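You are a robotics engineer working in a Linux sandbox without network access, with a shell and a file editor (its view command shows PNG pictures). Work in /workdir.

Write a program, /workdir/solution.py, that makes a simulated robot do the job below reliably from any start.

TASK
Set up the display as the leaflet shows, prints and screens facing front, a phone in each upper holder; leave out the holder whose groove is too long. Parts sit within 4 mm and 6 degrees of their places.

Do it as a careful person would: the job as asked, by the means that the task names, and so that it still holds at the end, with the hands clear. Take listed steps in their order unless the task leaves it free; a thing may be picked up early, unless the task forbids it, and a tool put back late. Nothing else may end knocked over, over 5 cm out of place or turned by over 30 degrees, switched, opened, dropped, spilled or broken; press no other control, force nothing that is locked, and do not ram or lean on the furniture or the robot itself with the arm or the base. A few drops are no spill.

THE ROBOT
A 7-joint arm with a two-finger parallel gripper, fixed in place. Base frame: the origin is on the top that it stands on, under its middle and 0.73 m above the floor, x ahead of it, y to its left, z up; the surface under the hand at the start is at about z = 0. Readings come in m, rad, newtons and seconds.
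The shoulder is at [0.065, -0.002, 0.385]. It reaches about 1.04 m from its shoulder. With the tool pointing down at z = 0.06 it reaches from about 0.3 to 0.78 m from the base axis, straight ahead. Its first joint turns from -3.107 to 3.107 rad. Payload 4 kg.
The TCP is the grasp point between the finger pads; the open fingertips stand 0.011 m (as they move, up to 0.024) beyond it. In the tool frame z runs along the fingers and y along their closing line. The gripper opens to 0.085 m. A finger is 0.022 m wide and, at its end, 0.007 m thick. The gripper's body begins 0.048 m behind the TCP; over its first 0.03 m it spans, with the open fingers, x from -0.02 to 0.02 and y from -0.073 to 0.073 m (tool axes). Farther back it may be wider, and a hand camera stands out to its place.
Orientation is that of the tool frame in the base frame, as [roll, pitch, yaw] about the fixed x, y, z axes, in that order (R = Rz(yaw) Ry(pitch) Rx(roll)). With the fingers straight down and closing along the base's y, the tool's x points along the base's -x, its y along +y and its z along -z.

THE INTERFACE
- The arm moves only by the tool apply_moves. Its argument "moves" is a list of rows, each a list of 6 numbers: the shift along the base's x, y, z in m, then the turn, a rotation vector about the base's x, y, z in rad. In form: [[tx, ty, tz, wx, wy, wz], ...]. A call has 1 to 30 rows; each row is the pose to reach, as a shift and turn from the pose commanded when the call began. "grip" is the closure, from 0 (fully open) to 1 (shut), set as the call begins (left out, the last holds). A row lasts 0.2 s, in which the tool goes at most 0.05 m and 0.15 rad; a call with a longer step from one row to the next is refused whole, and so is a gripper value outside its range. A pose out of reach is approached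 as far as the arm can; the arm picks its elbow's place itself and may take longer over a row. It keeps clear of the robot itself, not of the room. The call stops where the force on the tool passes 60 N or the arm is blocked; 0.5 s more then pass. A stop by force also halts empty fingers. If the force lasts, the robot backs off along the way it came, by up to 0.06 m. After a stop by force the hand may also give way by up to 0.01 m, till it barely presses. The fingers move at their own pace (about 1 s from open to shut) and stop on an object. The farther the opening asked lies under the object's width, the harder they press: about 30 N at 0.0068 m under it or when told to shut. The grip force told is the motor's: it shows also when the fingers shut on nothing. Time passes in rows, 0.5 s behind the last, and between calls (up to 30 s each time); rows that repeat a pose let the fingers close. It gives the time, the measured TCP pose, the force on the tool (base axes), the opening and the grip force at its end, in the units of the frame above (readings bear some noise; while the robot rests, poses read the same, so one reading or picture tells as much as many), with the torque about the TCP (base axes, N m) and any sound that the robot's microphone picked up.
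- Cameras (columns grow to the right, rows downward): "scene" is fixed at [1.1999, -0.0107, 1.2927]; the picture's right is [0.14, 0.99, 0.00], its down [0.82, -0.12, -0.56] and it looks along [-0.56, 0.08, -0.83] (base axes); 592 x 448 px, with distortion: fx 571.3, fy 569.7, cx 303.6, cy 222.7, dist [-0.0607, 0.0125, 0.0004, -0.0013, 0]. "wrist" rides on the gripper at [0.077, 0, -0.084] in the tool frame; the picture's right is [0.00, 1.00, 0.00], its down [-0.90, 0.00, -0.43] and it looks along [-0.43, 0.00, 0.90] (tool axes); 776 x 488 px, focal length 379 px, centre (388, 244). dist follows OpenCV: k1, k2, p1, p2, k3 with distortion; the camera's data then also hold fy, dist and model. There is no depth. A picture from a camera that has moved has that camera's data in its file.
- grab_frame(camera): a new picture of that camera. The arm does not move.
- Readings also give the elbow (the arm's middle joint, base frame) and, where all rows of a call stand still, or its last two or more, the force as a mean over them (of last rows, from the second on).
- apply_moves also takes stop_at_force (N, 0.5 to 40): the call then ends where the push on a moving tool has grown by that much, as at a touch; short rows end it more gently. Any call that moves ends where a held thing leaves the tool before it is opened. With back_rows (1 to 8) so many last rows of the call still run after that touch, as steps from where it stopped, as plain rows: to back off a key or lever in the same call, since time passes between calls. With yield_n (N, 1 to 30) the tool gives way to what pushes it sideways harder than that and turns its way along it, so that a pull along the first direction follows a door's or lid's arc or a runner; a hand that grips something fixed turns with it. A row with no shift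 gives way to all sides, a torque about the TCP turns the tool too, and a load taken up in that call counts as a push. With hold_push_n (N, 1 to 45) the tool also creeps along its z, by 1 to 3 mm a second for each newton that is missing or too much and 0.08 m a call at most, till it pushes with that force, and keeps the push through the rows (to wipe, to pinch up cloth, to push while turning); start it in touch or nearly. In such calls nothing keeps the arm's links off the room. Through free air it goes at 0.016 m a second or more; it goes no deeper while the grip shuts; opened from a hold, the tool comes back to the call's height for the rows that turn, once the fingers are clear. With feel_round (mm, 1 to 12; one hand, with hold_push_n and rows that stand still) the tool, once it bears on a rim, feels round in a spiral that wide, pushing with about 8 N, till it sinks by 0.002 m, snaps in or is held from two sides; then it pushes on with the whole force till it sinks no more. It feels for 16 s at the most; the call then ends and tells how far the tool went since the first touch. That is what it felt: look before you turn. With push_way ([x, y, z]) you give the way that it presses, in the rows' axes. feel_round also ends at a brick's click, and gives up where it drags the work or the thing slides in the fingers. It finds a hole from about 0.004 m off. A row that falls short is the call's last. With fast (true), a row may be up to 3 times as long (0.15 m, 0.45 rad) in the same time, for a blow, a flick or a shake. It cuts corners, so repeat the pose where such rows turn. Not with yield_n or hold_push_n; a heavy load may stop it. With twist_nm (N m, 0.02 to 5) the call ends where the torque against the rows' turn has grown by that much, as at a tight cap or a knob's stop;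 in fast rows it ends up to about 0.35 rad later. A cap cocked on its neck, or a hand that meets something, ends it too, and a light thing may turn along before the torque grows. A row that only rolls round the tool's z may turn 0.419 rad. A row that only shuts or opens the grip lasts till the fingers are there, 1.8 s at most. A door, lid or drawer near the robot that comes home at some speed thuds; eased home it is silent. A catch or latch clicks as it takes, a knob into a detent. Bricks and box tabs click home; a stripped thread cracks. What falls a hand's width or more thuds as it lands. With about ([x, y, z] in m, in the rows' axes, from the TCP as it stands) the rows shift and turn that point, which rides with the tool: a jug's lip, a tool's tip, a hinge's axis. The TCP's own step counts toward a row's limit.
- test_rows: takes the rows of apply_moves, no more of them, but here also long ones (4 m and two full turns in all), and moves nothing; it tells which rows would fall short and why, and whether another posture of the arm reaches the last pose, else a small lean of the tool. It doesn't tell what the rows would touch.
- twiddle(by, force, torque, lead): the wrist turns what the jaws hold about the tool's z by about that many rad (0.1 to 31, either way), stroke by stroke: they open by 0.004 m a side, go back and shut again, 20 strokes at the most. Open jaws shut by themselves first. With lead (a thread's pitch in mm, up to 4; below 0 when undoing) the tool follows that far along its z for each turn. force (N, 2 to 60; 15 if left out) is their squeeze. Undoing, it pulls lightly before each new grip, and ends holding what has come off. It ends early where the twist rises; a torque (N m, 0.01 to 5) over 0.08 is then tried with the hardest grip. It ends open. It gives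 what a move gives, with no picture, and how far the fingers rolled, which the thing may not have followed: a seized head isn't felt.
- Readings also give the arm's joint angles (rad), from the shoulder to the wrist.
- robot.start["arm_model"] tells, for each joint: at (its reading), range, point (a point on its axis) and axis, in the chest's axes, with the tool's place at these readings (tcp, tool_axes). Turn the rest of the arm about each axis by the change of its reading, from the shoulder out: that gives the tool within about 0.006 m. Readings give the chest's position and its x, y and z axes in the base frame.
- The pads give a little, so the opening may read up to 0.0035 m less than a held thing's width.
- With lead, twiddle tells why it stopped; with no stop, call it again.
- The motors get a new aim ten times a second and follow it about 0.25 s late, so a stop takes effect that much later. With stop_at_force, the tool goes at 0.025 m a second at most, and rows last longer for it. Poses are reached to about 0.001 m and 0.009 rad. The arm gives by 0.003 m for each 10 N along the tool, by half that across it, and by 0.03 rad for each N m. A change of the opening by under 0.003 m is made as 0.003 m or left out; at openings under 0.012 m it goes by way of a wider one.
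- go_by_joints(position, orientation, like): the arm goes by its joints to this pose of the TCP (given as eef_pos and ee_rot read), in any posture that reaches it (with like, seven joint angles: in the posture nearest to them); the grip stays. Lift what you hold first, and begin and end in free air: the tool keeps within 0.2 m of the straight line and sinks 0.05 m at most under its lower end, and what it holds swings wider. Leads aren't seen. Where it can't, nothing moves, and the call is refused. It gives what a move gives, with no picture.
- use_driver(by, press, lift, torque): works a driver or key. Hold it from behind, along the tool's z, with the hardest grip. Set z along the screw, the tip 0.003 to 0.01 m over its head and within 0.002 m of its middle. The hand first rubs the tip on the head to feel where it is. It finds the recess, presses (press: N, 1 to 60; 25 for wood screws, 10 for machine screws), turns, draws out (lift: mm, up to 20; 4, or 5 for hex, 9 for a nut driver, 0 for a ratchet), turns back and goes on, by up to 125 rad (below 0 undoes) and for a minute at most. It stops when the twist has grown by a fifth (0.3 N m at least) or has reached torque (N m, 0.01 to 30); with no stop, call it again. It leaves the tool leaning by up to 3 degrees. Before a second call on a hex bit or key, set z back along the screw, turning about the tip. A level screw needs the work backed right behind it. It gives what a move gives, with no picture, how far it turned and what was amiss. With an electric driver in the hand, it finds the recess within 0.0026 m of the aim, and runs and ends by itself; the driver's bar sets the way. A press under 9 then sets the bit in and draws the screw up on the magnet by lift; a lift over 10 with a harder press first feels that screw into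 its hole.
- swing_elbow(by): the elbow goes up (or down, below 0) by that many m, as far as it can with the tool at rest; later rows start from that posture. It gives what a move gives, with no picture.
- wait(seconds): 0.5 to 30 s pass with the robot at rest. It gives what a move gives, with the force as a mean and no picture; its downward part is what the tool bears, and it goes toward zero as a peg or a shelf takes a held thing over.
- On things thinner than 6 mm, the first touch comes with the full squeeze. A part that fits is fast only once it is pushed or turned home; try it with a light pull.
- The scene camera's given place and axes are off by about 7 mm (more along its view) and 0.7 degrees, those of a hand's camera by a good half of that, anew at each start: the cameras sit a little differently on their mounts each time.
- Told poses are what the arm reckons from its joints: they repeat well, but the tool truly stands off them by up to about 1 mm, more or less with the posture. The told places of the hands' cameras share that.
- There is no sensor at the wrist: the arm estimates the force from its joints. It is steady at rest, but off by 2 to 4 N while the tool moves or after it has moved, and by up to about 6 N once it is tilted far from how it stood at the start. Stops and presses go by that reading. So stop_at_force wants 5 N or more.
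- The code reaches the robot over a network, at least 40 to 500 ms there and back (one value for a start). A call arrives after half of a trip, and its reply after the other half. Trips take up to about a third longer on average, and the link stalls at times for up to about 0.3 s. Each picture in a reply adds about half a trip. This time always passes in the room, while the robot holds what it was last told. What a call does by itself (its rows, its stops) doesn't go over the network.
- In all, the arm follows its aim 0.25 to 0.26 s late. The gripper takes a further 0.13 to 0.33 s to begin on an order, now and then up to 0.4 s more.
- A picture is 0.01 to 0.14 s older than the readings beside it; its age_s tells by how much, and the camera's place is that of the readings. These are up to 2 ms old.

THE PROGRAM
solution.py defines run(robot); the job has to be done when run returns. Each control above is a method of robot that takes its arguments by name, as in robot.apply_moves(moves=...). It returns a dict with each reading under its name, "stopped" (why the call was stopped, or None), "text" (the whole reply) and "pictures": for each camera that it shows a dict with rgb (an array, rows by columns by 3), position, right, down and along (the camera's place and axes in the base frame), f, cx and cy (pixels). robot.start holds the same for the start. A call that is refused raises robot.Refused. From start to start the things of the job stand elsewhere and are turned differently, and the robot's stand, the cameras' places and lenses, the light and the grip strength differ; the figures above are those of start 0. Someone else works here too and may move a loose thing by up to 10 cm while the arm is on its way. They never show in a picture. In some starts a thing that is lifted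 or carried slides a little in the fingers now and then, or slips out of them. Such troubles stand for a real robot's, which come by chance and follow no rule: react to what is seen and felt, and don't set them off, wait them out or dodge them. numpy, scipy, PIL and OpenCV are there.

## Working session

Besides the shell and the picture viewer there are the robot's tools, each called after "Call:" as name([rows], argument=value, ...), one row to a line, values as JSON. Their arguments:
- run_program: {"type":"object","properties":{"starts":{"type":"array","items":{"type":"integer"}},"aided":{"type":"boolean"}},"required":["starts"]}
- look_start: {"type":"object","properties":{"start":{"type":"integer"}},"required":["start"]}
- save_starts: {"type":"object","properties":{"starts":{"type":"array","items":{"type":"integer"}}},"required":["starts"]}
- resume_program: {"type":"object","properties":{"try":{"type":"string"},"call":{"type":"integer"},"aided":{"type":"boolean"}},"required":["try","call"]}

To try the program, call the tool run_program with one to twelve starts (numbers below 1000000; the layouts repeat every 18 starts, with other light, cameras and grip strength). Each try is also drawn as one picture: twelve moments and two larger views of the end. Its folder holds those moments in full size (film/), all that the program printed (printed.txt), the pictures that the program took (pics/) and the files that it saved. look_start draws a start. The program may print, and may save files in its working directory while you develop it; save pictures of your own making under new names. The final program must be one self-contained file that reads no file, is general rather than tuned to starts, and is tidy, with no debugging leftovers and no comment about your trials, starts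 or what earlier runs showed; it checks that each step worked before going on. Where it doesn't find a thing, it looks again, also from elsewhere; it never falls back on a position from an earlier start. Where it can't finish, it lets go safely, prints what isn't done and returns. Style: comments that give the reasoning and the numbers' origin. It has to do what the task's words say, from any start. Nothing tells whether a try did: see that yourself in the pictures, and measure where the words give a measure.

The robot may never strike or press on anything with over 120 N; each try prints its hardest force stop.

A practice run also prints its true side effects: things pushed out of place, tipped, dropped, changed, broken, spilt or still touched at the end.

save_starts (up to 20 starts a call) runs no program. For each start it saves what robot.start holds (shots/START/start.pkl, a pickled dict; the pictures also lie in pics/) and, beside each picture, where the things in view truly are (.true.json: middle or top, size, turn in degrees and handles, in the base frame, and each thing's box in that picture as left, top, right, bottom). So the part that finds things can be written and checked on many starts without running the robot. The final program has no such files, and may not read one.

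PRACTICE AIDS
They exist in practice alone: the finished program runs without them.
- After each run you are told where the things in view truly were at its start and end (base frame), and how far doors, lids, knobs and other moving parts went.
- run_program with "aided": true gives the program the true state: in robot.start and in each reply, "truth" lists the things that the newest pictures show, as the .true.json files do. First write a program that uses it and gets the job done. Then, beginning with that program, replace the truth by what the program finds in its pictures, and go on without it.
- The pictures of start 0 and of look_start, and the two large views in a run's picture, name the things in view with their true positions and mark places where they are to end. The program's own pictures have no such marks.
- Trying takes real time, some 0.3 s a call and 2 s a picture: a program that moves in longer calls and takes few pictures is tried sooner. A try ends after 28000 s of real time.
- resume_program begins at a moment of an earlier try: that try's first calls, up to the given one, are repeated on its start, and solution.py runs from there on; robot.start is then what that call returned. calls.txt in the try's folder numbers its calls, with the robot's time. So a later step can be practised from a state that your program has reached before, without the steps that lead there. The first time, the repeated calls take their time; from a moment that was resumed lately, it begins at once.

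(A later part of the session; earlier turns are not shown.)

```bash
cd /workdir/dev; cat src/40_arm.py src/50_parts.py
```

```text
# ------------------------------------------------------------------------------------ arm

class Arm:
    """Moves the hand by rows, and keeps track of where it is and of how the wrist is wound."""

    def __init__(self, robot):
        self.robot = robot
        self.read(robot.start)
        self.aim = self.at                      # where the last command should bring the hand
        model = robot.start["arm_model"]
        chest = np.array(robot.start["chest position"])
        shoulder, elbow, wrist, tcp = ((np.array(point) + chest) * 1000
                                       for point in (*model["point"][1::2], model["tcp"]))
        self.shoulder = shoulder
        self.upper_arm, self.forearm, self.hand = norm(elbow - shoulder), norm(wrist - elbow), norm(tcp - wrist)
        bend = model["range"][3][1]
        self.least_reach = np.sqrt(self.upper_arm ** 2 + self.forearm ** 2
                                   + 2 * self.upper_arm * self.forearm * np.cos(bend))
        self.mount, self.balance = TOLD_MOUNT, np.ones(3)

    def read(self, reply):
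        self.at = np.eye(4)
        self.at[:3, :3] = Rotation.from_euler("xyz", reply["ee_rot"]).as_matrix()
        self.at[:3, 3] = np.array(reply["eef_pos"]) * 1000
        self.opening = reply["width"] * 1000
        self.force = np.array(reply["force"])
        self.joints = np.degrees(reply["joint angles"])
        self.stopped = reply["stopped"]

    def polar(self, tool):
        """Azimuth and radius of the wrist, the TCP's height, the hand's lean and its spin.

        Lean and spin count from the radial direction; at spin 0 the camera is on the far
        side and the last joint in the middle of its range.
        """
        wrist = tool[:3, 3] - self.hand * tool[:3, 2] - self.shoulder
        azimuth = np.degrees(np.arctan2(wrist[1], wrist[0]))
        local = pose(turn=(0, 0, -azimuth)) @ tool
        axis = np.cross((0, 0, 1), -local[:3, 2])
        lean = axis / max(norm(axis), 1e-9) * (180 - tilt_of(local))
        return np.array([azimuth, norm(wrist[:2]), tool[2, 3], *lean[:2], heading_of(pose(turn=-lean) @ local)])

    def from_polar(self, azimuth, radius, height, lean_x, lean_y, spin):
        tool = pose(turn=(0, 0, azimuth)) @ pose((radius, 0, 0), (lean_x, lean_y, 0)) @ pointing_down(spin)
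        tool[:3, 3] += self.shoulder + self.hand * tool[:3, 2]
        tool[2, 3] = height
        return tool

    def ease(self, tool):
        """How well the arm reaches the pose: the margin, in mm, to being folded or stretched."""
        reach = norm(tool[:3, 3] - self.hand * tool[:3, 2] - self.shoulder)
        return min(reach - self.least_reach, self.upper_arm + self.forearm - 12 - reach)

    def arc(self, start, end):
        """Poses round the shoulder from start to end; the wrist turns the way that unwinds it."""
        first, last = self.polar(start), self.polar(end)
        q = self.joints
        heading = q[0] - q[2] * np.cos(np.radians(q[1])) - q[4] * np.cos(np.radians(q[1] + q[3])) + q[6]
        wound = heading - self.polar(self.at)[0]
        if abs(first[5]) > 100:
            first[5] = wound + wrapped(first[5] - wound)
        if abs(last[5]) > 170 and abs(first[5]) > 100:
            last[5] = first[5] + wrapped(last[5] - first[5])
        change = np.abs(last - first)
        length = np.radians(change[0]) * max(first[1], last[1]) + change[1] + change[2]
        count = int(max(length / 25, (change[0] + change[3] + change[4] + change[5]) / 6)) + 1
        return [self.from_polar(*(first + (last - first) * k / count)) for k in range(1, count + 1)]

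    @staticmethod
    def straight(start, end, step=25):
        distance, angle = apart(start, end)
        count = int(max(distance / step, angle / 5)) + 1
        turn = twist(inv(start) @ end)[3:]
        poses = [start @ pose(turn=turn * k / count) for k in range(1, count + 1)]
        for k, each in enumerate(poses, 1):
            each[:3, 3] = start[:3, 3] + (end[:3, 3] - start[:3, 3]) * k / count
        return poses

    def rows(self, poses):
        """The poses as shifts and turns from the aim; the turns run on past half a circle."""
        rows, last = [], np.zeros(3)
        for each in poses:
            turn = Rotation.from_matrix(each[:3, :3] @ self.aim[:3, :3].T).as_rotvec()
            other = turn * (1 - 2 * np.pi / max(norm(turn), 1e-9))
            last = min(turn, other, key=lambda vector: norm(vector - last))
            rows.append([float(value) for value in (*(each[:3, 3] - self.aim[:3, 3]) / 1000, *last)])
        return rows

    def follow(self, poses, opening=None, touching=False, **options):
        """Runs through the poses. Returns whether it got to the last one.

        In free air, half of the remaining error is put down to the arm's sag and lag, and
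        is made up for in the next move.
        """
        if opening is not None:
            options["grip"] = float(np.clip(1 - opening / FULL_OPENING, 0, 1))
        for first in range(0, len(poses), 26):
            chunk = poses[first:first + 26]
            self.read(self.robot.apply_moves(moves=self.rows(chunk), **options))
            self.aim = chunk[-1]
            distance, angle = apart(self.aim, self.at)
            if self.stopped or distance > 4 or angle > 2.5:
                self.aim = self.at
                return False
        if not touching:
            self.aim = self.aim @ untwist(twist(inv(self.aim) @ self.at) / 2)
        return True

    def go(self, end, step=25, **options):
        return self.follow(self.straight(self.aim, end, step), **options)

    def grip(self, opening):
        """Sets the opening and waits for the fingers, which take up to 1.8 s."""
        self.follow([self.aim], opening=opening, touching=True)
        for _ in range(3):
            before = self.opening
            self.follow([self.aim], touching=True)
            if abs(self.opening - before) < 0.3:
                break

    def look(self):
        picture = self.robot.grab_frame(camera="wrist")["pictures"]["wrist"]
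        return View(picture, self.opening, self.mount, self.balance)

    def viewpoint(self, target, distance, heading, pitch=0):
        """The hand's pose that shows the target a little above the picture's middle, clear of
        the fingers. With a pitch of 25 degrees the camera looks straight down."""
        tool = pointing_down(heading) @ pose(turn=(0, pitch, 0))
        camera = tool @ self.mount
        tool[:3, 3] = target - put(camera, (0, -0.17 * distance, distance))
        return tool


# ------------------------------------------------------------------------ parts and grasps

Grasp = namedtuple("Grasp", "tool width cost")          # `tool` is in the part's frame


class Step:
    """A part that goes `depth` down into its base. It is let go at `entry` and comes to rest
    at `place`, both in the base's frame."""

    def __init__(self, part, base, place, depth, entry=None):
        self.part, self.base, self.place, self.depth = part, base, place, depth
        self.entry = place if entry is None else entry
        self.deck = base.base if base.glaze else base       # the plinth or the shelf under it
        self.misses = []                                    # where the part has come down on the rim

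    @property
    def goal(self):
        return self.base.where @ self.entry

    def error(self):
        """How far the part's middle and its axes are off, as last seen."""
        if self.part.lost or self.part.base is not self.base:
            return np.inf, np.inf
        middle = pose((0, 0, self.part.shape.skin[:, 2].max() / 2))
        return apart(self.place @ middle, self.part.place @ middle)

    def within(self, distance, angle):
        return all(np.less(self.error(), (distance, angle)))


def grasp_at(point, beyond, width, heading, front=0, right=0, cost=0):
    """Pads on the point and fingertips `beyond` it. An upright hand is the best."""
    tool = pose(point) @ pointing_down(heading, front, right) @ pose((0, 0, beyond - fingertip(width)))
    return Grasp(tool, width, cost + (front ** 2 + right ** 2) / 300)


def plate_grasps(size, hold, beyond):
    """Across x, `hold` below the top. Closing that way, the hand may lean away from the robot."""
    return [grasp_at((0, 0, size[2] - hold), beyond, size[0], heading, front, 0, heading > 0)
            for heading in (-90, 90) for front in range(-24, 49, 6)]


def holder_grasps():
    """By the flat ends, at the middle or at either roll, or else over both rolls."""
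    ends = [grasp_at((0, y, z), beyond, HOLDER_WIDTH, heading, front, 0, cost + (heading > 0) / 2)
            for y, z, beyond, cost in ((10, 18, 11, 0), (20, 20, 12, 0.3), (-26, 15, 6, 3), (-29, 15, 2, 5))
            for heading in (-90, 90) for front in range(-24, 49, 6)]
    # The line through both rolls' axes rises by 9 degrees.
    rolls = [grasp_at((x, 0, 17), 6 - abs(right) / 8, HOLDER_LENGTH, heading, front, right, 2 + abs(x) / 12)
             for x in (0, -12, 12) for heading in (0, 180) for front in (4, 9, 13)
             for right in (0, -10, 10, -20, 20, -30, 30, -40, 40, -47, 47, -54, 54)]
    return ends + rolls


def shelf_grasps():
    """By the sign's block, with the tips' corners 3 mm above the shelf."""
    return [grasp_at((x, 0, SHELF_SIZE[2] + 3 + 11 * abs(np.sin(np.radians(right)))), 0, SIGN_BLOCK[1],
                     heading, 0, right, abs(x) / 10)
            for x in (0, -25, 25) for heading in (0, 180) for right in range(-40, 41, 5)]


GRASPS = {RISER: plate_grasps(RISER_SIZE, 14, 14), SIGN: plate_grasps(SIGN_SIZE, 14, 14),
          TILE: plate_grasps(TILE_SIZE, 7, 7), PHONE: plate_grasps(PHONE_SIZE, 16, 16),
          HOLDER: holder_grasps(), SHELF: shelf_grasps()}


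class Part:
    """A thing and where it is; if it rests on another part, it keeps its place on that."""

    def __init__(self, name, shape, where, base=None, colour=None):
        self.name, self.shape, self.colour = name, shape, colour
        self.base, self.place, self.lost = base, where, False
        self.glaze = colour if shape in (HOLDER, LONG_HOLDER) else None
        self.home = self.where          # where it can be put down, if it has to be

    @property
    def where(self):
        return self.base.where @ self.place if self.base else self.place

    @where.setter
    def where(self, where):
        self.place = inv(self.base.where) @ where if self.base else where

    def stands_at(self, where):
        """Notes that it has been found, or put down, outside the display."""
        self.base, self.place, self.home, self.lost = None, where, where, False

    def mark_lost(self):
        self.lost = True
        return self


class Obstacles:
    """Parts as they stand now, to measure gaps to."""

    def __init__(self, parts):
        self.solids = [solid for part in parts for solid in solids_of(part.shape, part.where)]
        self.points = np.concatenate([put(part.where, part.shape.skin) for part in parts])

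    def gap(self, shape, where, enough=20):
        """How near the shape comes to any of them; corners count on both sides."""
        points = put(where, shape.skin)
        least = clearance(points, self.solids, enough)
        near = ((self.points > points.min(0) - least) & (self.points < points.max(0) + least)).all(1)
        return clearance(self.points[near], solids_of(shape, where), least) if near.any() else least


def backed_off(tool, by):
    return tool @ pose((0, 0, -by))
```

```bash
cd /workdir/dev; cat src/60_job.py
```

```text
# -------------------------------------------------------------------------------- the job

APPROACH = 50           # the open hand's straight way to and from a part, along the fingers
SQUEEZE = 8             # an opening this far under a part's width gives the full 30 N
TOUCH = 8               # N; the force reading alone wanders by 4 N in a move
HOVER = 10              # a part is measured this far above its slot
GOOD = (2.5, 3.5)       # mm and degrees: the task's limits, less what the pictures may err by
ALLOWED = (4, 6)
COLOURS = ("yellow", "purple", "white", "red")

# At rest a phone leans on the back roll and has its foot against the front one, with no play.
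# Held more upright it has 2 mm to spare on each side, and slides to its rest when let go.
PHONE_REST = pose((0, -10, 6.5), (-20, 0, 0))
PHONE_ENTRY = pose((0, -8.2, 5.6), (-11, 0, 0))


class Job:
    def __init__(self, robot):
        self.arm = Arm(robot)
        self.parts = [Part("robot", ROBOT, np.eye(4))]
        self.plinth = self.board = None
        self.steps = []
        self.load = self.held = self.grasp = None       # the part in the fingers, its pose in the tool

    def add(self, *arguments, **options):
        self.parts.append(Part(*arguments, **options))
        return self.parts[-1]

    def around(self, *parts):
        return Obstacles([other for other in self.parts if other not in (*parts, self.load)])

    # ---- moving

    def route(self, end, opening):
        """Poses up, round and down to `end`, as low as leaves room to everything."""
        arm, room, start = self.arm, self.around(), self.arm.aim
        bodies = [(hand_shape(opening), np.eye(4), 15)]
        if self.load:
            bodies.append((self.load.shape, self.held, 25))          # it may slide down

        def free(poses):
            return all(arm.ease(tool) > 0 and all(room.gap(shape, tool @ at, margin + 1) > margin
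                                                  for shape, at, margin in bodies) for tool in poses)

        direct = arm.arc(start, end)
        if free([start] + direct):
            return direct
        for height in np.arange(max(start[2, 3], end[2, 3]), 560, 25):
            up, over = (raised(tool, height - tool[2, 3]) for tool in (start, end))
            across = [up] + arm.arc(up, over)
            if free(across):
                return arm.straight(start, up) + across + [over] + arm.straight(over, end)
        raise Trouble("there is no free way for the hand")

    def follow(self, poses, **options):
        """Moves, and makes sure that the load is still in the fingers. Tells if it got there."""
        arrived = self.arm.follow(poses, **options)
        if self.load and not arrived:
            self.arm.follow([self.arm.aim] * 3, touching=True)      # empty fingers close further
        if self.load and self.arm.opening < self.grasp.width - 5:
            self.load.base, self.load.place = None, self.arm.at @ self.held
            self.load.lost, self.load = True, None
            raise Trouble("it slipped out of the fingers")
        return arrived

    def go(self, end, step=25, **options):
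        return self.follow(self.arm.straight(self.arm.aim, end, step), **options)

    def travel(self, end, opening=None):
        poses = self.route(end, max(opening or 0, self.arm.opening))
        if not self.follow(poses + [end], opening=opening):
            raise Trouble("the hand was held up on its way")

    def look(self):
        view = self.arm.look()
        if self.board:
            view.wood = solids_of(BOARD, self.board.where)[:1]
        if self.load:
            view.load = solids_of(self.load.shape, view.tool @ self.held)
        return view

    def look_at(self, target, distance, spin, pitch=10):
        """A picture of the target; at spin 0 the camera is on the side away from the robot."""
        arm, room = self.arm, self.around()
        outward = np.degrees(np.arctan2(*(target - arm.shoulder)[1::-1]))
        for more in range(12):
            tool = arm.viewpoint(target, distance + 10 * more, outward + spin, max(pitch - 5 * more, -30))
            if arm.ease(tool) > 15 and room.gap(hand_shape(FULL_OPENING), tool, 25) > 20:
                break
        self.travel(tool, FULL_OPENING)
        return self.look()

    # ---- finding

    def locate(self, part, views, guess, near, far=None, span=(6, 6, 0, 0, 0, 3)):
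        """The standing part's pose near the guess, and the share of its edges that bear it out."""
        twists = lattice(span, (1.5, 1.5, 1.5, 1, 1, 1.5))
        offset, share, count = fit(views, [guess] * len(views), part, np.eye(4), self.around(part).solids,
                                   near, far or near, twists, 0.1 if far else 0.03)
        note('fit', part.name, offset, share, count, items=[(part, guess @ untwist(offset))], views=views) #DBG
        return guess @ untwist(offset), share if count > 15 else 0

    def refresh(self, deck, views):
        """Measures the plinth or the shelf in the views that measure a part on it, so that the
        arm's and the camera's errors cancel. Tells whether it is still there."""
        where, share = self.locate(deck, views, deck.where, (2, 2, 0.5, 0.1, 0.1, 0.5), span=(3, 3, 0, 0, 0, 0))
        if share > 0.5:
            deck.where = where
        return share > 0.5 or share == 0

    def spot_plinth(self, view):
        """The plinth's pose as this view shows it, or None."""
        part, twists = Part("plinth", PLINTH, np.eye(4)), lattice((12, 12, 12, 0, 0, 4), (3, 3, 4, 1, 1, 1))
        for guess in spot_deck(view, PLINTH_SIZE, LOWER_X, LOWER_PAD_Y):
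            for start in search(view, guess, part, np.eye(4), [], twists, 3, 1):
                offset, share, count = refine([view], [guess], part, np.eye(4), [], (10, 10, 10, 1, 1, 3), start,
                                              (7, 4, 2.5, 1.5))
                note('plinth', offset, share, count) #DBG
                # Turned by half a circle the pads still fit, but only two thirds of all edges.
                if share > 0.8 and count > 200:
                    return guess @ untwist(offset)
        return None

    def find_plinth(self):
        """Sweeps the table from above everything, then calibrates the camera on the plinth."""
        arm = self.arm
        arm.go(raised(arm.aim, max(350 - arm.aim[2, 3], 0)))
        for radius, azimuth in product((380, 560), (25, -15, 60, -55, 100)):
            where = self.spot_plinth(self.look_at(put(pose(turn=(0, 0, azimuth)), (radius, 0, 30)), 480, 0, 15))
            if where is not None:
                break
        else:
            raise Trouble("the plinth is not to be seen")
        self.plinth = self.add("plinth", PLINTH, pose((*where[:2, 3], BOARD_TOP), (0, 0, heading_of(where))))
        self.board = self.add("ware board", BOARD, self.plinth.where @ pose((0, -PLINTH_Y, 0)))
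        self.add("table and leaflet", ROOM, pose((0, PLINTH_Y, 0)), self.board)
        views, poses = [], []
        for x, spin in ((0, -110), (-150, 0), (150, 0), (0, 110), (60, 55), (-60, -55), (0, 0)):
            view = self.look_at(put(self.plinth.where, (x, -25, PLINTH_SIZE[2])), 300, spin)
            if (where := self.spot_plinth(view)) is not None:
                views.append(view), poses.append(where)
            if len(views) == 4:
                break
        else:
            raise Trouble("the camera can't be calibrated on the plinth")
        arm.mount, self.plinth.where = calibrate(views, self.plinth, poses)
        self.board.where = self.plinth.where @ pose((0, -PLINTH_Y, 0))
        # The bare ware board before the plinth is the colour chart: against grey it has
        # 12 % more red than green and 17 % less blue.
        strip = solids_of(Shape().block((0, -160, -1), (280, 50, 1), 100), self.plinth.where)
        wood = np.median(np.concatenate([view.rgb[view.cover(strip) & ~view.cover(view.fingers, 5)]
                                         for view in views]), axis=0)
        arm.balance = wood[1] / wood * (1.12, 1, 0.83)
        note('mount', twist(inv(TOLD_MOUNT) @ arm.mount), twist(self.plinth.where), arm.balance) #DBG

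    def fit_holder(self, colour, views, guess, others):
        """The holder, short or long and any way round, that covers the colour best near the guess."""
        results = []
        for shape in (HOLDER, LONG_HOLDER):
            part = Part(f"{colour} holder", shape, guess, colour=colour)
            turned = [guess @ pose(turn=(0, 0, angle)) for angle in range(0, 360, 15)]
            best, second = search_outline(views, colour, shape, turned, others)[:2]
            for where in (best, second, best @ pose(turn=(0, 0, 180))):
                offset, share, _ = refine(views, [where] * len(views), part, np.eye(4), others, (10, 10, 0.3, 0.1, 0.1, 10))
                total, pixels = covered(views, colour, shape, where @ untwist(offset), others)
                results.append((total, total / max(pixels, 1), share, shape, where @ untwist(offset)))
        total, fill, share, shape, where = max(results, key=lambda result: result[0])
        note('holder', colour, shape is HOLDER, fill, share, twist(inv(self.plinth.where) @ where), [int(r[0]) for r in results]) #DBG
        return (total, shape, where) if fill > 0.4 and share > 0.6 else None

    def find_holders(self, middle, turn=0):
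        """Looks round the point from three sides, and notes each holder that lies loose there."""
        views = [self.look_at(middle, 360, spin + turn) for spin in (80, 0, -80)]
        for colour in COLOURS:
            known = {part.shape: part for part in self.parts if part.glaze == colour}
            loose = [part for part in known.values() if part.base is None]
            if known and not loose:
                continue
            others = self.around(*[part for part in self.parts if part.glaze and part.base is None]).solids
            found = [self.fit_holder(colour, views, guess, others) for guess in spot_colour(views, colour, middle, 3)]
            taken = []
            for _, shape, where in sorted(filter(None, found), key=lambda entry: -entry[0]):
                if any(shape is other or apart(where, place)[0] < 45 for other, place in taken):
                    continue
                taken.append((shape, where))
                if shape not in known:
                    self.add(f"{colour} holder", shape, where, colour=colour)
                elif known[shape].base is None:
                    known[shape].stands_at(where)

    def find_shelf(self, shelf, middle, spin=0):
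        view = self.look_at(middle, 400, spin)
        fits = [self.locate(shelf, [view], guess, (10, 10, 10, 10, 10, 5), span=(9, 9, 0, 0, 0, 4.5))
                for guess in spot_deck(view, SHELF_SIZE, UPPER_X, UPPER_PAD_Y)]
        where, share = max(fits, key=lambda entry: entry[1])
        if share > 0.7:                 # wrong poses get less than 0.5
            shelf.stands_at(where)
        return view

    def refind(self, part):
        """Looks for a part that isn't where it was, first there and then farther around."""
        last = np.array([*part.where[:2, 3], BOARD_TOP + 20])
        for shift, turn in (((0, 0), 0), ((0, 0), 40), ((120, 0), 0), ((-120, 0), 0), ((0, -120), 0), ((0, 120), 0)):
            middle = last + self.board.where[:3, :2] @ shift
            if part.glaze:
                self.find_holders(middle, turn)
            elif part.shape is SHELF:
                self.find_shelf(part, middle, turn)
            elif part.shape is PLINTH:
                view = self.look_at(middle, 400, turn)
                if (where := self.spot_plinth(view)) is not None:
                    part.stands_at(pose((*where[:2, 3], BOARD_TOP), (0, 0, heading_of(where))))
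            else:
                views = [self.look_at(middle, 330, spin) for spin in (70, 0, -70)]
                for guess in (part.home, part.where):
                    where, share = self.locate(part, views, guess, (3, 3, 0.2, 0.3, 0.3, 2), (8, 8, 0.2, 2, 0.3, 5), (15, 15, 0, 0, 0, 6))
                    if share > 0.6 and part.lost:
                        part.stands_at(where)
                if part.lost:
                    raise GiveUp("plate lost")
            if not part.lost:
                return
        raise GiveUp(f"the {part.name} is not to be found")

    def survey(self):
        """Finds all the parts, and lists the leaflet's steps."""
        plinth, board = self.plinth, self.board
        risers = [self.add("riser", RISER, pose((x, y, 0)), board) for x, y in RISER_RACKS]
        sign = self.add("sign", SIGN, pose((*SIGN_RACK, 0)), board)
        tiles = [self.add("name tile", TILE, pose((x, y, 0)), board) for x, y in TILE_RACKS]
        phones = [self.add("phone", PHONE, pose((x, y, 0)), board) for x, y in PHONE_RACKS]

        for x, y in ((300, -50), (300, -110), (380, 20), (-330, -50), (0, -100)):
            self.find_holders(put(board.where, (x, y, 20)))
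            holders = {part.colour: part for part in self.parts if part.shape is HOLDER}
            if len(holders) == len(COLOURS):
                break
        else:
            raise Trouble("not all the holders are to be found")

        shelf = Part("shelf", SHELF, board.where @ pose((-330, -20, 0)))
        shelf.lost = True
        view = self.find_shelf(shelf, put(shelf.where, (0, 0, 20)))
        if shelf.lost:
            self.refind(shelf)
        self.parts.append(shelf)

        covers = [view.cover(solids_of(TILE, tile.where)) for tile in tiles]
        colours = max(permutations(COLOURS), key=lambda order: sum(view.glaze(colour)[cover].mean()
                                                                   for colour, cover in zip(order, covers)))
        for tile, colour in zip(tiles, colours):
            tile.name, tile.colour = f"{colour} name tile", colour
        tiles = dict(zip(colours, tiles))
        note('tiles', colours) #DBG

        low, high = PLINTH_SIZE[2], SHELF_SIZE[2]
        foot = low - RISER_DEPTH
        steps = [Step(riser, plinth, pose((side * RISER_X, RISER_Y, foot)), RISER_DEPTH)
                 for riser, side in zip(risers[::-1], (1, -1))]
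        steps += [Step(shelf, plinth, pose((0, RISER_Y, foot + RISER_SIZE[2])), PEG[1]),
                  Step(sign, shelf, pose((0, 0, high + SIGN_BLOCK[2] - SIGN_DEPTH)), SIGN_DEPTH)]
        places = [("yellow", shelf, -UPPER_X, UPPER_PAD_Y, UPPER_TILE_Y, high),
                  ("purple", shelf, UPPER_X, UPPER_PAD_Y, UPPER_TILE_Y, high),
                  ("white", plinth, -LOWER_X, LOWER_PAD_Y, LOWER_TILE_Y, low),
                  ("red", plinth, LOWER_X, LOWER_PAD_Y, LOWER_TILE_Y, low)]
        steps += [Step(holders[colour], base, pose((x, y, top - PAD_DEPTH)), PAD_DEPTH)
                  for colour, base, x, y, _, top in places]
        steps += [Step(tiles[colour], base, pose((x, y, top - TILE_DEPTH)), TILE_DEPTH)
                  for colour, base, x, _, y, top in places]
        steps += [Step(phone, holders[colour], PHONE_REST, 24, PHONE_ENTRY)
< truncated lines 271-282 >
...aticmethod
    def tightness(room, tool, opening):
        """The cost of the hand's straight way to this pose and up from it, from the gaps left."""
        gap = 8
        for each in (tool, backed_off(tool, 20), backed_off(tool, APPROACH), raised(tool, 20), raised(tool, 50)):
            if (gap := room.gap(hand_shape(opening), each, gap)) < 1.5:
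                return np.inf
        return (8 - gap) / 2

    def choose_grasp(self, part, start, end, limit=np.inf):
        """The cheapest grasp that takes the part from start to end, and its cost."""
        room, best = self.around(part), (None, limit)
        rough = [(grasp.cost + self.strain(start @ grasp.tool) + self.strain(end @ grasp.tool), grasp)
                 for grasp in GRASPS[part.shape]]
        for cost, grasp in sorted(rough, key=lambda entry: entry[0]):
            for where, spare in ((end, 5), (start, 9)):
                if cost < best[1]:
                    cost += self.tightness(room, where @ grasp.tool, min(grasp.width + spare, FULL_OPENING))
            if cost < best[1]:
                best = grasp, cost
        return best

    def free_spots(self, part, turns):
        """Poses on the ware board with the most room round them, for a part that stands by itself."""
        room, spots = self.around(part, self.board), []
        racks = Obstacles([self.board]).solids[1:]
        inner = 175 - np.abs(part.shape.skin[:, :2]).max()
        for x, y, turn in product(range(-390, 391, 30), np.arange(-inner, inner + 1, 27), turns):
            where = self.board.where @ pose((x, y, 0), (0, 0, turn))
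            above = raised(where, 30)   # off the table, which is among the obstacles
            gap = min(room.gap(part.shape, above, 35), clearance(put(where, part.shape.skin), racks + room.solids[1:], 35))
            if gap > 8:
                spots.append((gap - norm(where[:2, 3] - part.where[:2, 3]) / 50, where))
        return [where for _, where in sorted(spots, key=lambda spot: -spot[0])]

    # ---- handling

    def make_room(self, step):
        """Slides the plinth forward if the shelf would come to lie on the robot's mounting plate.

        The open fingertips stand in the two pads and draw it by their front rims.
        """
        robot, plinth = Obstacles(self.parts[:1]), self.plinth
        for _ in range(3):
            way = next((way for way in range(45) if robot.gap(SHELF, plinth.where @ pose((0, -way, 0)) @ step.place) > 4), None)
            if way is None:
                raise GiveUp("the plinth stands too near the robot")
            if way == 0:
                return
            rim = LOWER_PAD_Y - PAD[1] / 2 + 11         # a finger is 22 wide
            tips = pose((0, rim + 8, PLINTH_SIZE[2] - PAD_DEPTH)) @ pointing_down(-90)
            tool = backed_off(plinth.where @ tips, fingertip(FULL_OPENING))
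            self.travel(raised(tool, APPROACH), FULL_OPENING)
            self.go(raised(tool, 10))
            self.go(raised(tool, -5), 1.5, touching=True, stop_at_force=TOUCH)
            forward = -plinth.where[:3, 1]
            self.go(pose(forward * (8 + way + 3)) @ raised(self.arm.aim, -0.5), 2, touching=True, stop_at_force=25)
            self.go(pose(-forward * 3) @ raised(self.arm.aim, 4), 4)
            self.withdraw()
            self.refind(plinth.mark_lost())
            note('slid', way, twist(inv(self.board.where) @ plinth.where)) #DBG
        raise GiveUp("the plinth would not slide")

    def take(self, part, goal):
        """Grips the part in a way that also suits the goal."""
        arm = self.arm
        for _ in range(4):
            grasp, cost = self.choose_grasp(part, part.where, goal)
            if grasp is None:
                raise Trouble("no grasp suits both places")
            note('grasp', part.name, cost, twist(grasp.tool)[:3], heading_of(grasp.tool), 180 - tilt_of(grasp.tool)) #DBG
            self.travel(backed_off(part.where @ grasp.tool, APPROACH), min(grasp.width + 9, FULL_OPENING))
            # In its rack or slot, a plate may lean by its play.
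            lean = 5 if part.shape in (SIGN, PHONE) else 0
            view = self.look()
            where, share = self.locate(part, [view], part.where, (3, 3, 0.2, 0.3, 0.3, 2),
                                       (4, 4, 0.2, 0.3 + lean, 0.3, 3), (6, 6, 0, lean, 0, 3))
            if share < 0.55:
                part.lost = True
                raise Trouble("it is not where it was")
            distance, angle = apart(part.where, where)
            part.where = where
            if distance < 4 and angle < 4:
                break
        tool = part.where @ grasp.tool
        arm.go(backed_off(tool, APPROACH - 10))
        if not arm.go(tool, 4, stop_at_force=TOUCH):
            self.withdraw()
            part.lost = True
            raise Trouble("the fingers met something on their way down")
        arm.grip(grasp.width - SQUEEZE)
        note('gripped', arm.opening, arm.force, twist(inv(tool) @ arm.at)) #DBG
        if not -4 < arm.opening - grasp.width < 2:
            arm.grip(min(grasp.width + 9, FULL_OPENING))
            self.withdraw()
            part.lost = True
            raise Trouble("the fingers did not close on it")
        self.load, self.held, self.grasp = part, inv(grasp.tool), grasp
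        return view

    def lift(self):
        """Draws the load straight out of its rack or slot, and above any holder."""
        axis = (self.arm.aim @ self.held)[:3, 2]
        if not self.go(pose(axis * 50) @ self.arm.aim, 8):
            raise Trouble("it would not lift")

    def withdraw(self):
        self.arm.go(backed_off(self.arm.aim, APPROACH), 8)

    def release(self, base):
        part, self.load = self.load, None
        part.base = base
        part.where = self.arm.at @ self.held
        self.arm.grip(min(self.grasp.width + 5, FULL_OPENING))
        self.withdraw()

    def measure_load(self, view):
        """Fits the held part to the picture. If it has slid between the pads, then downward."""
        part, view.load = self.load, []
        down = -view.tool[2, :3]
        upright = pose(turn=(0, np.degrees(np.arctan2(down[0], down[2])), 0))
        # Seen edge-on, a riser doesn't show a swing; gripped at its middle, it has none.
        swing = 0 if part.shape is RISER else 8
        twists = lattice((swing / 4, 0, 9, 0, swing, 0), (1,) * 6) + (0, 0, 8, 0, 0, 0)
        offset, share, count = fit([view], [view.tool @ upright], part, inv(upright) @ self.held, self.around().solids,
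                                   (0.5, 0.5, 0.4, 0.25, 0.6 if part.shape is PHONE else 0.25, 0.3),
                                   (0.5 + swing / 6, 0.5, 10, 0.25, 0.3 + swing / 4, 0.3), twists, 0.25 if part.glaze else 0.15)
        self.held = upright @ untwist(offset) @ inv(upright) @ self.held
        view.load = solids_of(part.shape, view.tool @ self.held)
        note('held', part.name, offset, share, count, items=[(part, view.tool @ self.held)], views=[view]) #DBG

    def sight(self, step):
        """Measures the load and its slot in the same two pictures."""
        # A riser hides its own slot from the camera, so that is seen from beside it first.
        aside = -30 * np.sign(step.place[0, 3]) if step.part.shape is RISER else 0
        hover = raised(step.goal, step.depth + HOVER)
        beside = raised(hover @ pose((aside, 0, 0)), 16) @ inv(self.held)
        if apart(self.arm.aim, beside)[0] > 60:
            self.travel(beside)
        else:
            self.go(raised(self.arm.aim, beside[2, 3] - self.arm.aim[2, 3]), 8)
            self.go(beside, 8)
        views = [self.look()]
        self.measure_load(views[0])
        self.go(hover @ inv(self.held), 8)
        views.append(self.look())
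        self.measure_load(views[1])
        if not self.refresh(step.deck, views):
            step.deck.lost = True
            raise Trouble(f"the {step.deck.name} is not where it was")

    def peck(self, step):
        """Lowers the load where it is likeliest to go in, given the misses so far. Tells if it did.

        The camera looks along y, so that is the less sure direction.
        """
        arm, goal, axes = self.arm, step.goal, step.base.where[:3, :3]
        shifts = lattice((3, 3, 0), (0.2, 0.2, 1))
        side, square = int(np.sqrt(len(shifts))), ((shifts * (1.3, 0.8, 0)) ** 2).sum(1)
        chance = np.exp(-square / 0.6) + 0.1 * np.exp(-square / 3)
        for miss in step.misses:
            chance *= 1 - 0.9 * np.exp(-(((shifts - miss)[:, :2] / 0.6) ** 4).sum(1))
        shift = shifts[cv2.GaussianBlur(chance.reshape(side, side), (0, 0), 2.2).argmax()]
        aim = pose(axes @ shift) @ goal @ inv(self.held)
        self.follow([raised(aim, step.depth + 3)] * 2, touching=True)
        self.go(raised(aim, -5), 1.5, touching=True, stop_at_force=TOUCH)
        miss = axes.T @ ((arm.at @ self.held)[:3, 3] - goal[:3, 3])
        note('down', shift, miss, twist(inv(goal) @ arm.at @ self.held)[3:], arm.force) #DBG
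        if miss[2] < max(step.depth / 4, 3):
            return True
        step.misses.append(miss)
        return False

    def set_down(self, where):
        """Stands the load on something flat, or in its rack."""
        part = self.load
        self.go(raised(self.arm.aim, 20), 8)
        self.travel(raised(where, 50) @ inv(self.held))
        self.measure_load(self.look())
        self.go(raised(where, 40) @ inv(self.held), 8)
        self.go(raised(where, -8) @ inv(self.held), 2, touching=True, stop_at_force=TOUCH)
        self.release(None)
        part.stands_at(where)

    def restage(self, part, goal, cost):
        """Moves the part to a spot from which a clearly better grasp takes it to the goal."""
        best = None, cost - 3
        for where in self.free_spots(part, range(0, 360, 90))[:40:3]:
            _, onward = self.choose_grasp(part, where, goal, best[1])
            grasp, there = self.choose_grasp(part, part.where, where, 20)
            if grasp and max(onward, there) < best[1]:
                best = where, max(onward, there)
        note('restage', part.name, cost, best[1], None if best[0] is None else twist(inv(self.board.where) @ best[0])) #DBG
        if best[0] is not None:
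            self.take(part, best[0])
            self.lift()
            self.set_down(best[0])

    def put_in(self, step):
        part = step.part
        if part.glaze and (cost := self.choose_grasp(part, part.where, step.goal)[1]) > 10:
            self.restage(part, step.goal, cost)
        self.take(part, step.goal)
        self.lift()
        for _ in range(4):
            self.sight(step)
            if self.peck(step):
                return self.release(step.base)
            if part.shape is RISER:
                # A miss with one end swings it in the fingers. Stood on the plinth, it is level again.
                part.home = self.plinth.where @ pose((step.place[0, 3] / 2, RISER_Y - 15, PLINTH_SIZE[2]))
                break
        raise Trouble("it missed its place")

    def settle(self, step):
        """Sets a part right that is in its place but leans or has shifted, without taking it out."""
        view = self.take(step.part, step.goal)
        self.refresh(step.deck, [view])
        self.go(raised(step.goal, 0.5) @ inv(self.held), 1.5, touching=True, stop_at_force=2 * TOUCH)
        self.release(step.base)

    # ---- checking

    def measure(self, step, views):
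        """Notes where a part that has been put in now is."""
        part = step.part
        lean = 6 if part.shape in (SIGN, PHONE) else 0
        where, share = self.locate(part, views, part.where, (1.5, 1.5, 0.5, 0.4, 0.3, 1), (3, 3, 3, 1 + lean, 1, 2),
                                   (3, 3, 3, lean, 0, 0))
        part.lost = share < 0.5
        if not part.lost:
            part.where = where
        note('rests', part.name, twist(inv(step.place) @ part.place), np.array(step.error())) #DBG

    def do(self, step):
        """Carries out a step until a picture shows that it has worked."""
        part = step.part
        for _ in range(12):
            try:
                for each in (step.deck, part):
                    if each.lost:
                        self.refind(each)
                if step.within(*GOOD):
                    return
                if step.within(7, 8):
                    self.settle(step)
                else:
                    if step.base is self.plinth and part.shape in (RISER, SHELF):
                        self.make_room(self.steps[2])
                    self.put_in(step)
                if part.shape is PHONE:
                    part.place = step.place
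                views = [self.look()]
                self.refresh(step.deck, views)
                self.measure(step, views)
            except Trouble as trouble:
                print(f"{part.name}: {trouble}")
                note('TROUBLE', part.name, trouble) #DBG
                self.put_back()
        if not step.within(*ALLOWED):
            raise GiveUp(f"the {part.name} does not get to its place")

    def put_back(self):
        if self.load:
            self.set_down(self.load.home)

    def inspect(self, steps):
        """Looks at the display from three sides and sets right what has shifted, until all is well."""
        for _ in range(4):
            middle = put(self.plinth.where, (0, 0, 100))
            views = [self.look_at(middle, 340, spin, -10) for spin in (60, 0, -60)]
            self.refresh(self.plinth, views)
            for step in steps:
                if step.part.shape is not RISER:        # the shelf hides them, and sits on their pegs
                    self.measure(step, views)
            wrong = [step for step in steps if not step.within(*GOOD)]
            if not wrong:
                return
            for step in wrong:
                self.do(step)

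    def finish(self):
        """Lets go of the load, if there is one, and takes the hand well above everything."""
        try:
            self.put_back()
        except Trouble:
            if self.load:
                self.go(raised(self.arm.aim, -300), 3, touching=True, stop_at_force=TOUCH)
                self.release(None)
        self.arm.go(raised(self.arm.aim, max(380 - self.arm.aim[2, 3], 0)))


def run(robot):
    job = Job(robot)
    try:
        job.find_plinth()
        job.survey()
        for number, step in enumerate(job.steps):
            if step is job.steps[-2]:       # a holder can't be set right so easily with a phone in it
                job.inspect(job.steps[:number])
            job.do(step)
        job.inspect(job.steps)
    except (Trouble, GiveUp, robot.Refused) as trouble:
        print(f"Stopped: {trouble}")
    job.finish()
    left = [step.part.name for step in job.steps if not step.within(*ALLOWED)]
    print("The display is set up." if job.steps and not left else f"Not in place: {', '.join(left) or 'all parts'}.")
```

```bash
cd /workdir/dev; sed -n 266,286p src/60_job.py; cat build.py hook.py events.py; ls; ls /workdir/runs | tail -30
```

```text
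        steps += [Step(holders[colour], base, pose((x, y, top - PAD_DEPTH)), PAD_DEPTH)
                  for colour, base, x, y, _, top in places]
        steps += [Step(tiles[colour], base, pose((x, y, top - TILE_DEPTH)), TILE_DEPTH)
                  for colour, base, x, _, y, top in places]
        steps += [Step(phone, holders[colour], PHONE_REST, 24, PHONE_ENTRY)
                  for phone, colour in zip(phones, ("yellow", "purple"))]
        self.steps = steps

    # ---- planning

    def strain(self, tool):
        """The cost of working at this pose, from the arm's reach and the wrist's twist."""
        ease = min(self.arm.ease(raised(tool, by)) for by in (0, 40, 80))
        spin = abs(self.arm.polar(tool)[5])
        return max(25 - ease, 0) / 8 + max(spin - 110, 0) / 20 if ease > 3 and spin < 172 else np.inf

    @staticmethod
    def tightness(room, tool, opening):
        """The cost of the hand's straight way to this pose and up from it, from the gaps left."""
        gap = 8
        for each in (tool, backed_off(tool, 20), backed_off(tool, APPROACH), raised(tool, 20), raised(tool, 50)):
import sys,glob,re
src=''.join(open(f).read() for f in sorted(glob.glob('/workdir/dev/src/*.py')))
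dbg=src+'\n\n'+open('/workdir/dev/note.py').read()
open('/workdir/dev/sol.py','w').write(dbg)
if sys.argv[1:]:
    src=dbg
    for f in sys.argv[1:]: src+='\n\n'+open('/workdir/dev/'+f).read()
else:
    src=''.join(l for l in src.splitlines(True) if '#DBG' not in l)
open('/workdir/solution.py','w').write(src.rstrip()+'\n')
import pickle as _pickle, time as _time, traceback as _tb
class _Recorder:
    def __init__(s, robot):
        s._r=robot; s.start=robot.start; s.Refused=robot.Refused; s.log=[('start',{},s._slim(robot.start))]; s.truth={}
    def _slim(s,r):
        r=dict(r)
        if r.get('pictures'):
            r['pictures']={c:dict(p,rgb=cv2.imencode('.png',p['rgb'])[1]) for c,p in r['pictures'].items()}
        return r
    def __getattr__(s,name):
        def call(**kw):
            try: r=getattr(s._r,name)(**kw)
            except s.Refused as e:
                s.log.append((name,kw,{'refused':str(e)})); note('REFUSED',str(e)[:200]); raise
            s.log.append((name,kw,s._slim(r)))
            if r.get('stopped') and 'as much as was asked' not in r['stopped']: note('STOP',r['stopped'][:200])
            for l in r.get('text','').split('\n'):
                if 'sound' in l or 'hear' in l: note('SOUND',l[:150])
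            if 'elbow' in r and r['elbow'][2]<.5: note('LOW ELBOW',np.degrees(r['joint angles']))
            return r
        return call
_run=run
def run(robot):
    global RECORDER
    rec=RECORDER=_Recorder(robot); NOTES.clear(); CALLS[0]=lambda:len(rec.log)-1
    np.set_printoptions(suppress=True,precision=2,linewidth=200)
    try: _run(rec)
    except Exception: print(_tb.format_exc()[-500:])
    finally:
        _pickle.dump(rec.log,open('rec.pkl','wb')); open('notes.txt','w').write('\n'.join(NOTES)+'\n')
"""events.py runs...: what the truth shows: things that moved on their own, slid or fell"""
from lib import *
for run in sys.argv[1:]:
    log=load(run); known=[]; tool=None; print('==',run,len(log))
    for i,(n,k,r) in enumerate(log):
        if 'ee_rot' in r:
            tool=np.eye(4); tool[:3,:3]=Rotation.from_euler('xyz',r['ee_rot']).as_matrix(); tool[:3,3]=np.array(r['eef_pos'])*1e3; gf=r['grip_force']; w=r['width']*1e3
        for t in r.get('truth') or []:
            p=np.array(t['centre'])*1e3; c=[o for o in known if o['name']==t['name'] and o['i']<i]
            if t['name'] in ('display riser','dummy phone') and sum(o['name']==t['name'] for o in known)<2 and (not c or norm(c[0]['p']-p)>20) : c=[]
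            rel=put(inv(tool),p); held=gf>10 and norm(rel)<90
            if not c: known.append(dict(name=t['name'],p=p,yaw=t['yaw'],tilt=t['tilt'],i=i,rel=rel,gf=gf,near=norm(rel))); continue
            o=min(c,key=lambda o:min(norm(o['p']-p),norm(o['rel']-rel) if o['gf']>10 and o['near']<90 else 1e9))
            moved=norm(o['p']-p)>2.5 or abs(wrapped(o['yaw']-t['yaw']))>2.5 or abs(o['tilt']-t['tilt'])>2.5
            if moved:
                if o['gf']>10 and o['near']<90:
                    if norm(rel-o['rel'])>2.2: print(' ',i,'IN HAND',t['name'],(rel-o['rel']).round(1),'w',round(w,1),'z',p[2],'tilt',o['tilt'],t['tilt'])
                else: print(' ',i,'MOVED',t['name'],o['p'],o['yaw'],o['tilt'],'->',p,t['yaw'],t['tilt'],'hand at',round(o['near']),round(norm(rel)))
            o.update(p=p,yaw=t['yaw'],tilt=t['tilt'],i=i,rel=rel,gf=gf,near=norm(rel))
bal009.pkl
base.py
build.py
cal0.pkl
cal009.pkl
cam.py
cases.pkl
collect.py
events.py
exp1.py
exp2.py
exp3.py
hook.py
lib.py
m1.py
m2.py
m3.py
meas.py
mkdata.py
mont.py
mounts.pkl
note.py
offplan.py
phones.pkl
replay.py
sol.py
src
src_v1
src_v2
t1.py
t10.py
t11.py
t12.py
t13.py
t14.py
t15.py
t16.py
t17.py
t18.py
t2.py
t3.py
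t4.py
t5.py
t6.py
t7.py
t8.py
t9.py
trace.py
007_start0
008_start17
009_start15
009_start2
009_start7
010_start0
011_start0
012_start0
012_start1
013_start0
014_start0
015_start0
015_start1
015_start2
015_start4
015_start5
015_start7
016_start10
016_start15
016_start17
016_start3
016_start4
016_start9
017_start3
018_start3
019_start3
020_start3
021_start3
022_start3
023_start3
```

Call:
run_program(starts=[3,12,10,15], aided=true)

```text
start 3: the program ran to its end; ended at 581 s after 267 calls; force stops 0; side effects: none; picture: runs/024_start3/film.png
truly, at the start (base frame, m): display riser middle [0.383, -0.013, 0.057], turned 135.0 degrees; display riser middle [0.342, 0.028, 0.057], turned 135.0 degrees; display shelf middle [0.564, -0.069, 0.029], turned 37.0 degrees; green sign middle [0.431, 0.074, 0.062], turned 135.0 degrees; dummy phone middle [0.023, 0.327, 0.085], turned 135.0 degrees; yellow phone holder middle [0.124, 0.385, 0.033], turned 45.0 degrees; yellow name tile middle [0.555, 0.141, 0.027], turned 135.0 degrees; dummy phone middle [-0.059, 0.408, 0.085], turned 135.0 degrees; purple phone holder middle [0.138, 0.527, 0.033], turned 45.0 degrees; purple name tile middle [0.502, 0.194, 0.027], turned 135.0 degrees; white phone holder middle [0.201, 0.463, 0.033], turned 45.0 degrees; white name tile middle [0.513, 0.098, 0.027], turned 135.0 degrees; red phone holder middle [-0.009, 0.495, 0.032], turned 139.0 degrees; red name tile middle [0.46, 0.151, 0.027], turned 135.0 degrees; display plinth middle [0.26, 0.224, 0.021], turned 135.0 degrees; display ware board middle [0.274, 0.238, 0.021], turned 135.0 degrees
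truly, at the end (base frame, m): display riser middle [0.326, 0.1, 0.061], turned 134.0 degrees; display riser middle [0.136, 0.292, 0.061], turned 135.0 degrees; display shelf middle [0.231, 0.195, 0.112], turned 135.0 degrees; green sign middle [0.231, 0.195, 0.165], turned 135.0 degrees; dummy phone middle [0.023, 0.327, 0.085], turned 135.0 degrees; yellow phone holder middle [0.282, 0.126, 0.125], turned 45.0 degrees; yellow name tile middle [0.324, 0.167, 0.114], turned 135.0 degrees; dummy phone middle [-0.059, 0.408, 0.085], turned 135.0 degrees; purple phone holder middle [0.163, 0.247, 0.125], turned 45.0 degrees; purple name tile middle [0.204, 0.288, 0.114], turned 135.0 degrees; white phone holder middle [0.354, 0.233, 0.048], turned 44.0 degrees; white name tile middle [0.396, 0.274, 0.037], turned 135.0 degrees; red phone holder middle [0.27, 0.318, 0.047], turned 44.0 degrees; red name tile middle [0.311, 0.359, 0.037], turned 135.0 degrees; display plinth middle [0.276, 0.241, 0.021], turned 135.0 degrees; display ware board middle [0.274, 0.238, 0.021], turned 135.0 degrees
Traceback (most recent call last):
  File "solution.py", line 1566, in run
    try: _run(rec)
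         ~~~~^^^^^
  File "solution.py", line 1521, in run
    job.do(step)
    ~~~~~~^^^^^^
  File "solution.py", line 1461, in do
    if each.lost:
       ^^^^^^^^^
AttributeError: 'NoneType' object has no attribute 'lost'

start 12: the program ran to its end; ended at 829 s after 489 calls; force stops 0; side effects: none; picture: runs/024_start12/film.png
truly, at the start (base frame, m): display riser middle [0.419, -0.048, 0.057], turned 135.0 degrees; display riser middle [0.378, -0.007, 0.057], turned 135.0 degrees; display shelf middle [0.624, -0.09, 0.029], turned -130.0 degrees; green sign middle [0.467, 0.038, 0.062], turned 135.0 degrees; dummy phone middle [0.058, 0.291, 0.085], turned 135.0 degrees; yellow phone holder middle [0.159, 0.35, 0.033], turned 45.0 degrees; yellow name tile middle [0.59, 0.105, 0.027], turned 135.0 degrees; dummy phone middle [-0.023, 0.373, 0.085], turned 135.0 degrees; purple phone holder middle [0.173, 0.492, 0.033], turned 45.0 degrees; purple name tile middle [0.537, 0.158, 0.027], turned 135.0 degrees; white phone holder middle [0.237, 0.428, 0.033], turned 45.0 degrees; white name tile middle [0.548, 0.063, 0.027], turned 135.0 degrees; red phone holder middle [0.045, 0.472, 0.032], turned -37.0 degrees; red name tile middle [0.495, 0.116, 0.027], turned 135.0 degrees; display plinth middle [0.295, 0.189, 0.021], turned 135.0 degrees; display ware board middle [0.309, 0.203, 0.021], turned 135.0 degrees
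truly, at the end (base frame, m): display riser middle [0.364, 0.066, 0.061], turned 135.0 degrees; display riser middle [0.174, 0.258, 0.061], turned 135.0 degrees; display shelf middle [0.27, 0.162, 0.112], turned 135.0 degrees; green sign middle [0.27, 0.162, 0.165], turned 135.0 degrees; dummy phone middle [0.058, 0.291, 0.085], turned 135.0 degrees; yellow phone holder middle [0.32, 0.092, 0.125], turned 45.0 degrees; yellow name tile middle [0.363, 0.134, 0.114], turned 135.0 degrees; dummy phone middle [-0.023, 0.373, 0.085], turned 135.0 degrees; purple phone holder middle [0.202, 0.215, 0.125], turned 44.0 degrees; purple name tile middle [0.243, 0.255, 0.114], turned 135.0 degrees; white phone holder middle [0.392, 0.201, 0.048], turned 45.0 degrees; white name tile middle [0.432, 0.24, 0.037], turned 135.0 degrees; red phone holder middle [0.307, 0.285, 0.047], turned 45.0 degrees; red name tile middle [0.348, 0.326, 0.037], turned 135.0 degrees; display plinth middle [0.313, 0.207, 0.021], turned 135.0 degrees; display ware board middle [0.309, 0.203, 0.021], turned 135.0 degrees
riser: it missed its place
riser: it missed its place
riser: it missed its place
riser: it missed its place
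riser: it missed its place
riser: it missed its place
riser: it slipped out of the fingers
riser: it missed its place
Traceback (most recent call last):
  File "solution.py", line 1566, in run
    try: _run(rec)
         ~~~~^^^^^
  File "solution.py", line 1521, in run
    job.do(step)
    ~~~~~~^^^^^^
  File "solution.py", line 1461, in do
    if each.lost:
       ^^^^^^^^^
AttributeError: 'NoneType' object has no attribute 'lost'

start 10: the program ran to its end; ended at 639 s after 329 calls; force stops 0; side effects: none; picture: runs/024_start10/film.png
truly, at the start (base frame, m): display riser middle [0.383, 0.058, 0.057], turned 135.0 degrees; display riser middle [0.342, 0.099, 0.057], turned 135.0 degrees; display shelf middle [0.534, 0.049, 0.029], turned -135.0 degrees; green sign middle [0.431, 0.144, 0.062], turned 135.0 degrees; dummy phone middle [0.022, 0.397, 0.085], turned 135.0 degrees; yellow phone holder middle [0.124, 0.456, 0.033], turned 45.0 degrees; yellow name tile middle [0.555, 0.212, 0.027], turned 135.0 degrees; dummy phone middle [-0.059, 0.479, 0.085], turned 135.0 degrees; purple phone holder middle [0.138, 0.598, 0.033], turned 45.0 degrees; purple name tile middle [0.502, 0.265, 0.027], turned 135.0 degrees; white phone holder middle [0.194, 0.529, 0.033], turned 152.0 degrees; white name tile middle [0.513, 0.169, 0.027], turned 135.0 degrees; red phone holder middle [-0.004, 0.583, 0.032], turned 45.0 degrees; red name tile middle [0.46, 0.222, 0.027], turned 135.0 degrees; display leaflet middle [0.32, -0.169, 0.133], turned 133.0 degrees
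truly, at the end (base frame, m): display riser middle [0.311, 0.155, 0.061], turned 135.0 degrees; display riser middle [0.119, 0.346, 0.061], turned 135.0 degrees; display shelf middle [0.215, 0.251, 0.112], turned 135.0 degrees; green sign middle [0.215, 0.251, 0.165], turned 135.0 degrees; dummy phone middle [0.022, 0.397, 0.085], turned 135.0 degrees; yellow phone holder middle [0.267, 0.181, 0.125], turned 45.0 degrees; yellow name tile middle [0.308, 0.223, 0.114], turned 135.0 degrees; dummy phone middle [-0.059, 0.479, 0.085], turned 135.0 degrees; purple phone holder middle [0.147, 0.304, 0.125], turned 44.0 degrees; purple name tile middle [0.188, 0.344, 0.114], turned 135.0 degrees; white phone holder middle [0.338, 0.289, 0.048], turned 45.0 degrees; white name tile middle [0.379, 0.329, 0.037], turned 135.0 degrees; red phone holder middle [0.253, 0.373, 0.047], turned 45.0 degrees; red name tile middle [0.294, 0.414, 0.037], turned 135.0 degrees; display plinth middle [0.259, 0.295, 0.021], turned 135.0 degrees; display ware board middle [0.274, 0.309, 0.021], turned 135.0 degrees
riser: it missed its place
riser: it missed its place
riser: it missed its place
Traceback (most recent call last):
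  File "solution.py", line 1566, in run
    try: _run(rec)
         ~~~~^^^^^
  File "solution.py", line 1521, in run
    job.do(step)
    ~~~~~~^^^^^^
  File "solution.py", line 1461, in do
    if each.lost:
       ^^^^^^^^^
AttributeError: 'NoneType' object has no attribute 'lost'

start 15: the program ran to its end; ended at 140 s after 63 calls; force stops 0; side effects: none; picture: runs/024_start15/film.png
truly, at the start (base frame, m): display riser middle [0.212, -0.28, 0.057], turned 90.0 degrees; display riser middle [0.212, -0.222, 0.057], turned 90.0 degrees; display shelf middle [0.362, -0.472, 0.028], turned -180.0 degrees; green sign middle [0.307, -0.253, 0.062], turned 90.0 degrees; dummy phone middle [0.197, 0.215, 0.085], turned 90.0 degrees; yellow phone holder middle [0.297, 0.199, 0.033], turned -119.0 degrees; yellow name tile middle [0.442, -0.293, 0.027], turned 90.0 degrees; dummy phone middle [0.197, 0.33, 0.085], turned 90.0 degrees; purple phone holder middle [0.42, 0.275, 0.033], turned 0.0 degrees; purple name tile middle [0.442, -0.218, 0.027], turned 90.0 degrees; white phone holder middle [0.42, 0.185, 0.033], turned 0.0 degrees; white name tile middle [0.382, -0.293, 0.027], turned 90.0 degrees; red phone holder middle [0.31, 0.365, 0.032], turned 0.0 degrees; red name tile middle [0.382, -0.218, 0.027], turned 90.0 degrees; display plinth middle [0.292, -0.025, 0.021], turned 90.0 degrees; display ware board middle [0.312, -0.025, 0.021], turned 90.0 degrees
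truly, at the end (base frame, m): display riser middle [0.228, -0.16, 0.062], turned 90.0 degrees; display riser middle [0.228, 0.11, 0.062], turned 90.0 degrees; display shelf middle [0.362, -0.472, 0.028], turned -180.0 degrees; green sign middle [0.307, -0.253, 0.062], turned 90.0 degrees; dummy phone middle [0.197, 0.215, 0.085], turned 90.0 degrees; yellow phone holder middle [0.297, 0.199, 0.033], turned -119.0 degrees; yellow name tile middle [0.442, -0.293, 0.027], turned 90.0 degrees; dummy phone middle [0.197, 0.33, 0.085], turned 90.0 degrees; purple phone holder middle [0.42, 0.275, 0.033], turned 0.0 degrees; purple name tile middle [0.442, -0.218, 0.027], turned 90.0 degrees; white phone holder middle [0.42, 0.185, 0.033], turned 0.0 degrees; white name tile middle [0.382, -0.293, 0.027], turned 90.0 degrees; red phone holder middle [0.31, 0.365, 0.032], turned 0.0 degrees; red name tile middle [0.382, -0.218, 0.027], turned 90.0 degrees; display plinth middle [0.292, -0.025, 0.021], turned 90.0 degrees; display ware board middle [0.312, -0.025, 0.021], turned 90.0 degrees
shelf: there is no free way for the hand
shelf: there is no free way for the hand
shelf: there is no free way for the hand
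shelf: there is no free way for the hand
shelf: there is no free way for the hand
shelf: there is no free way for the hand
shelf: there is no free way for the hand
shelf: there is no free way for the hand
shelf: there is no free way for the hand
shelf: there is no free way for the hand
shelf: there is no free way for the hand
shelf: there is no free way for the hand
Stopped: the shelf does not get to its place
Not in place: shelf, sign, yellow holder, purple holder, white holder, red holder, yellow name tile, purple name tile, white name tile, red name tile, phone, phone.
```

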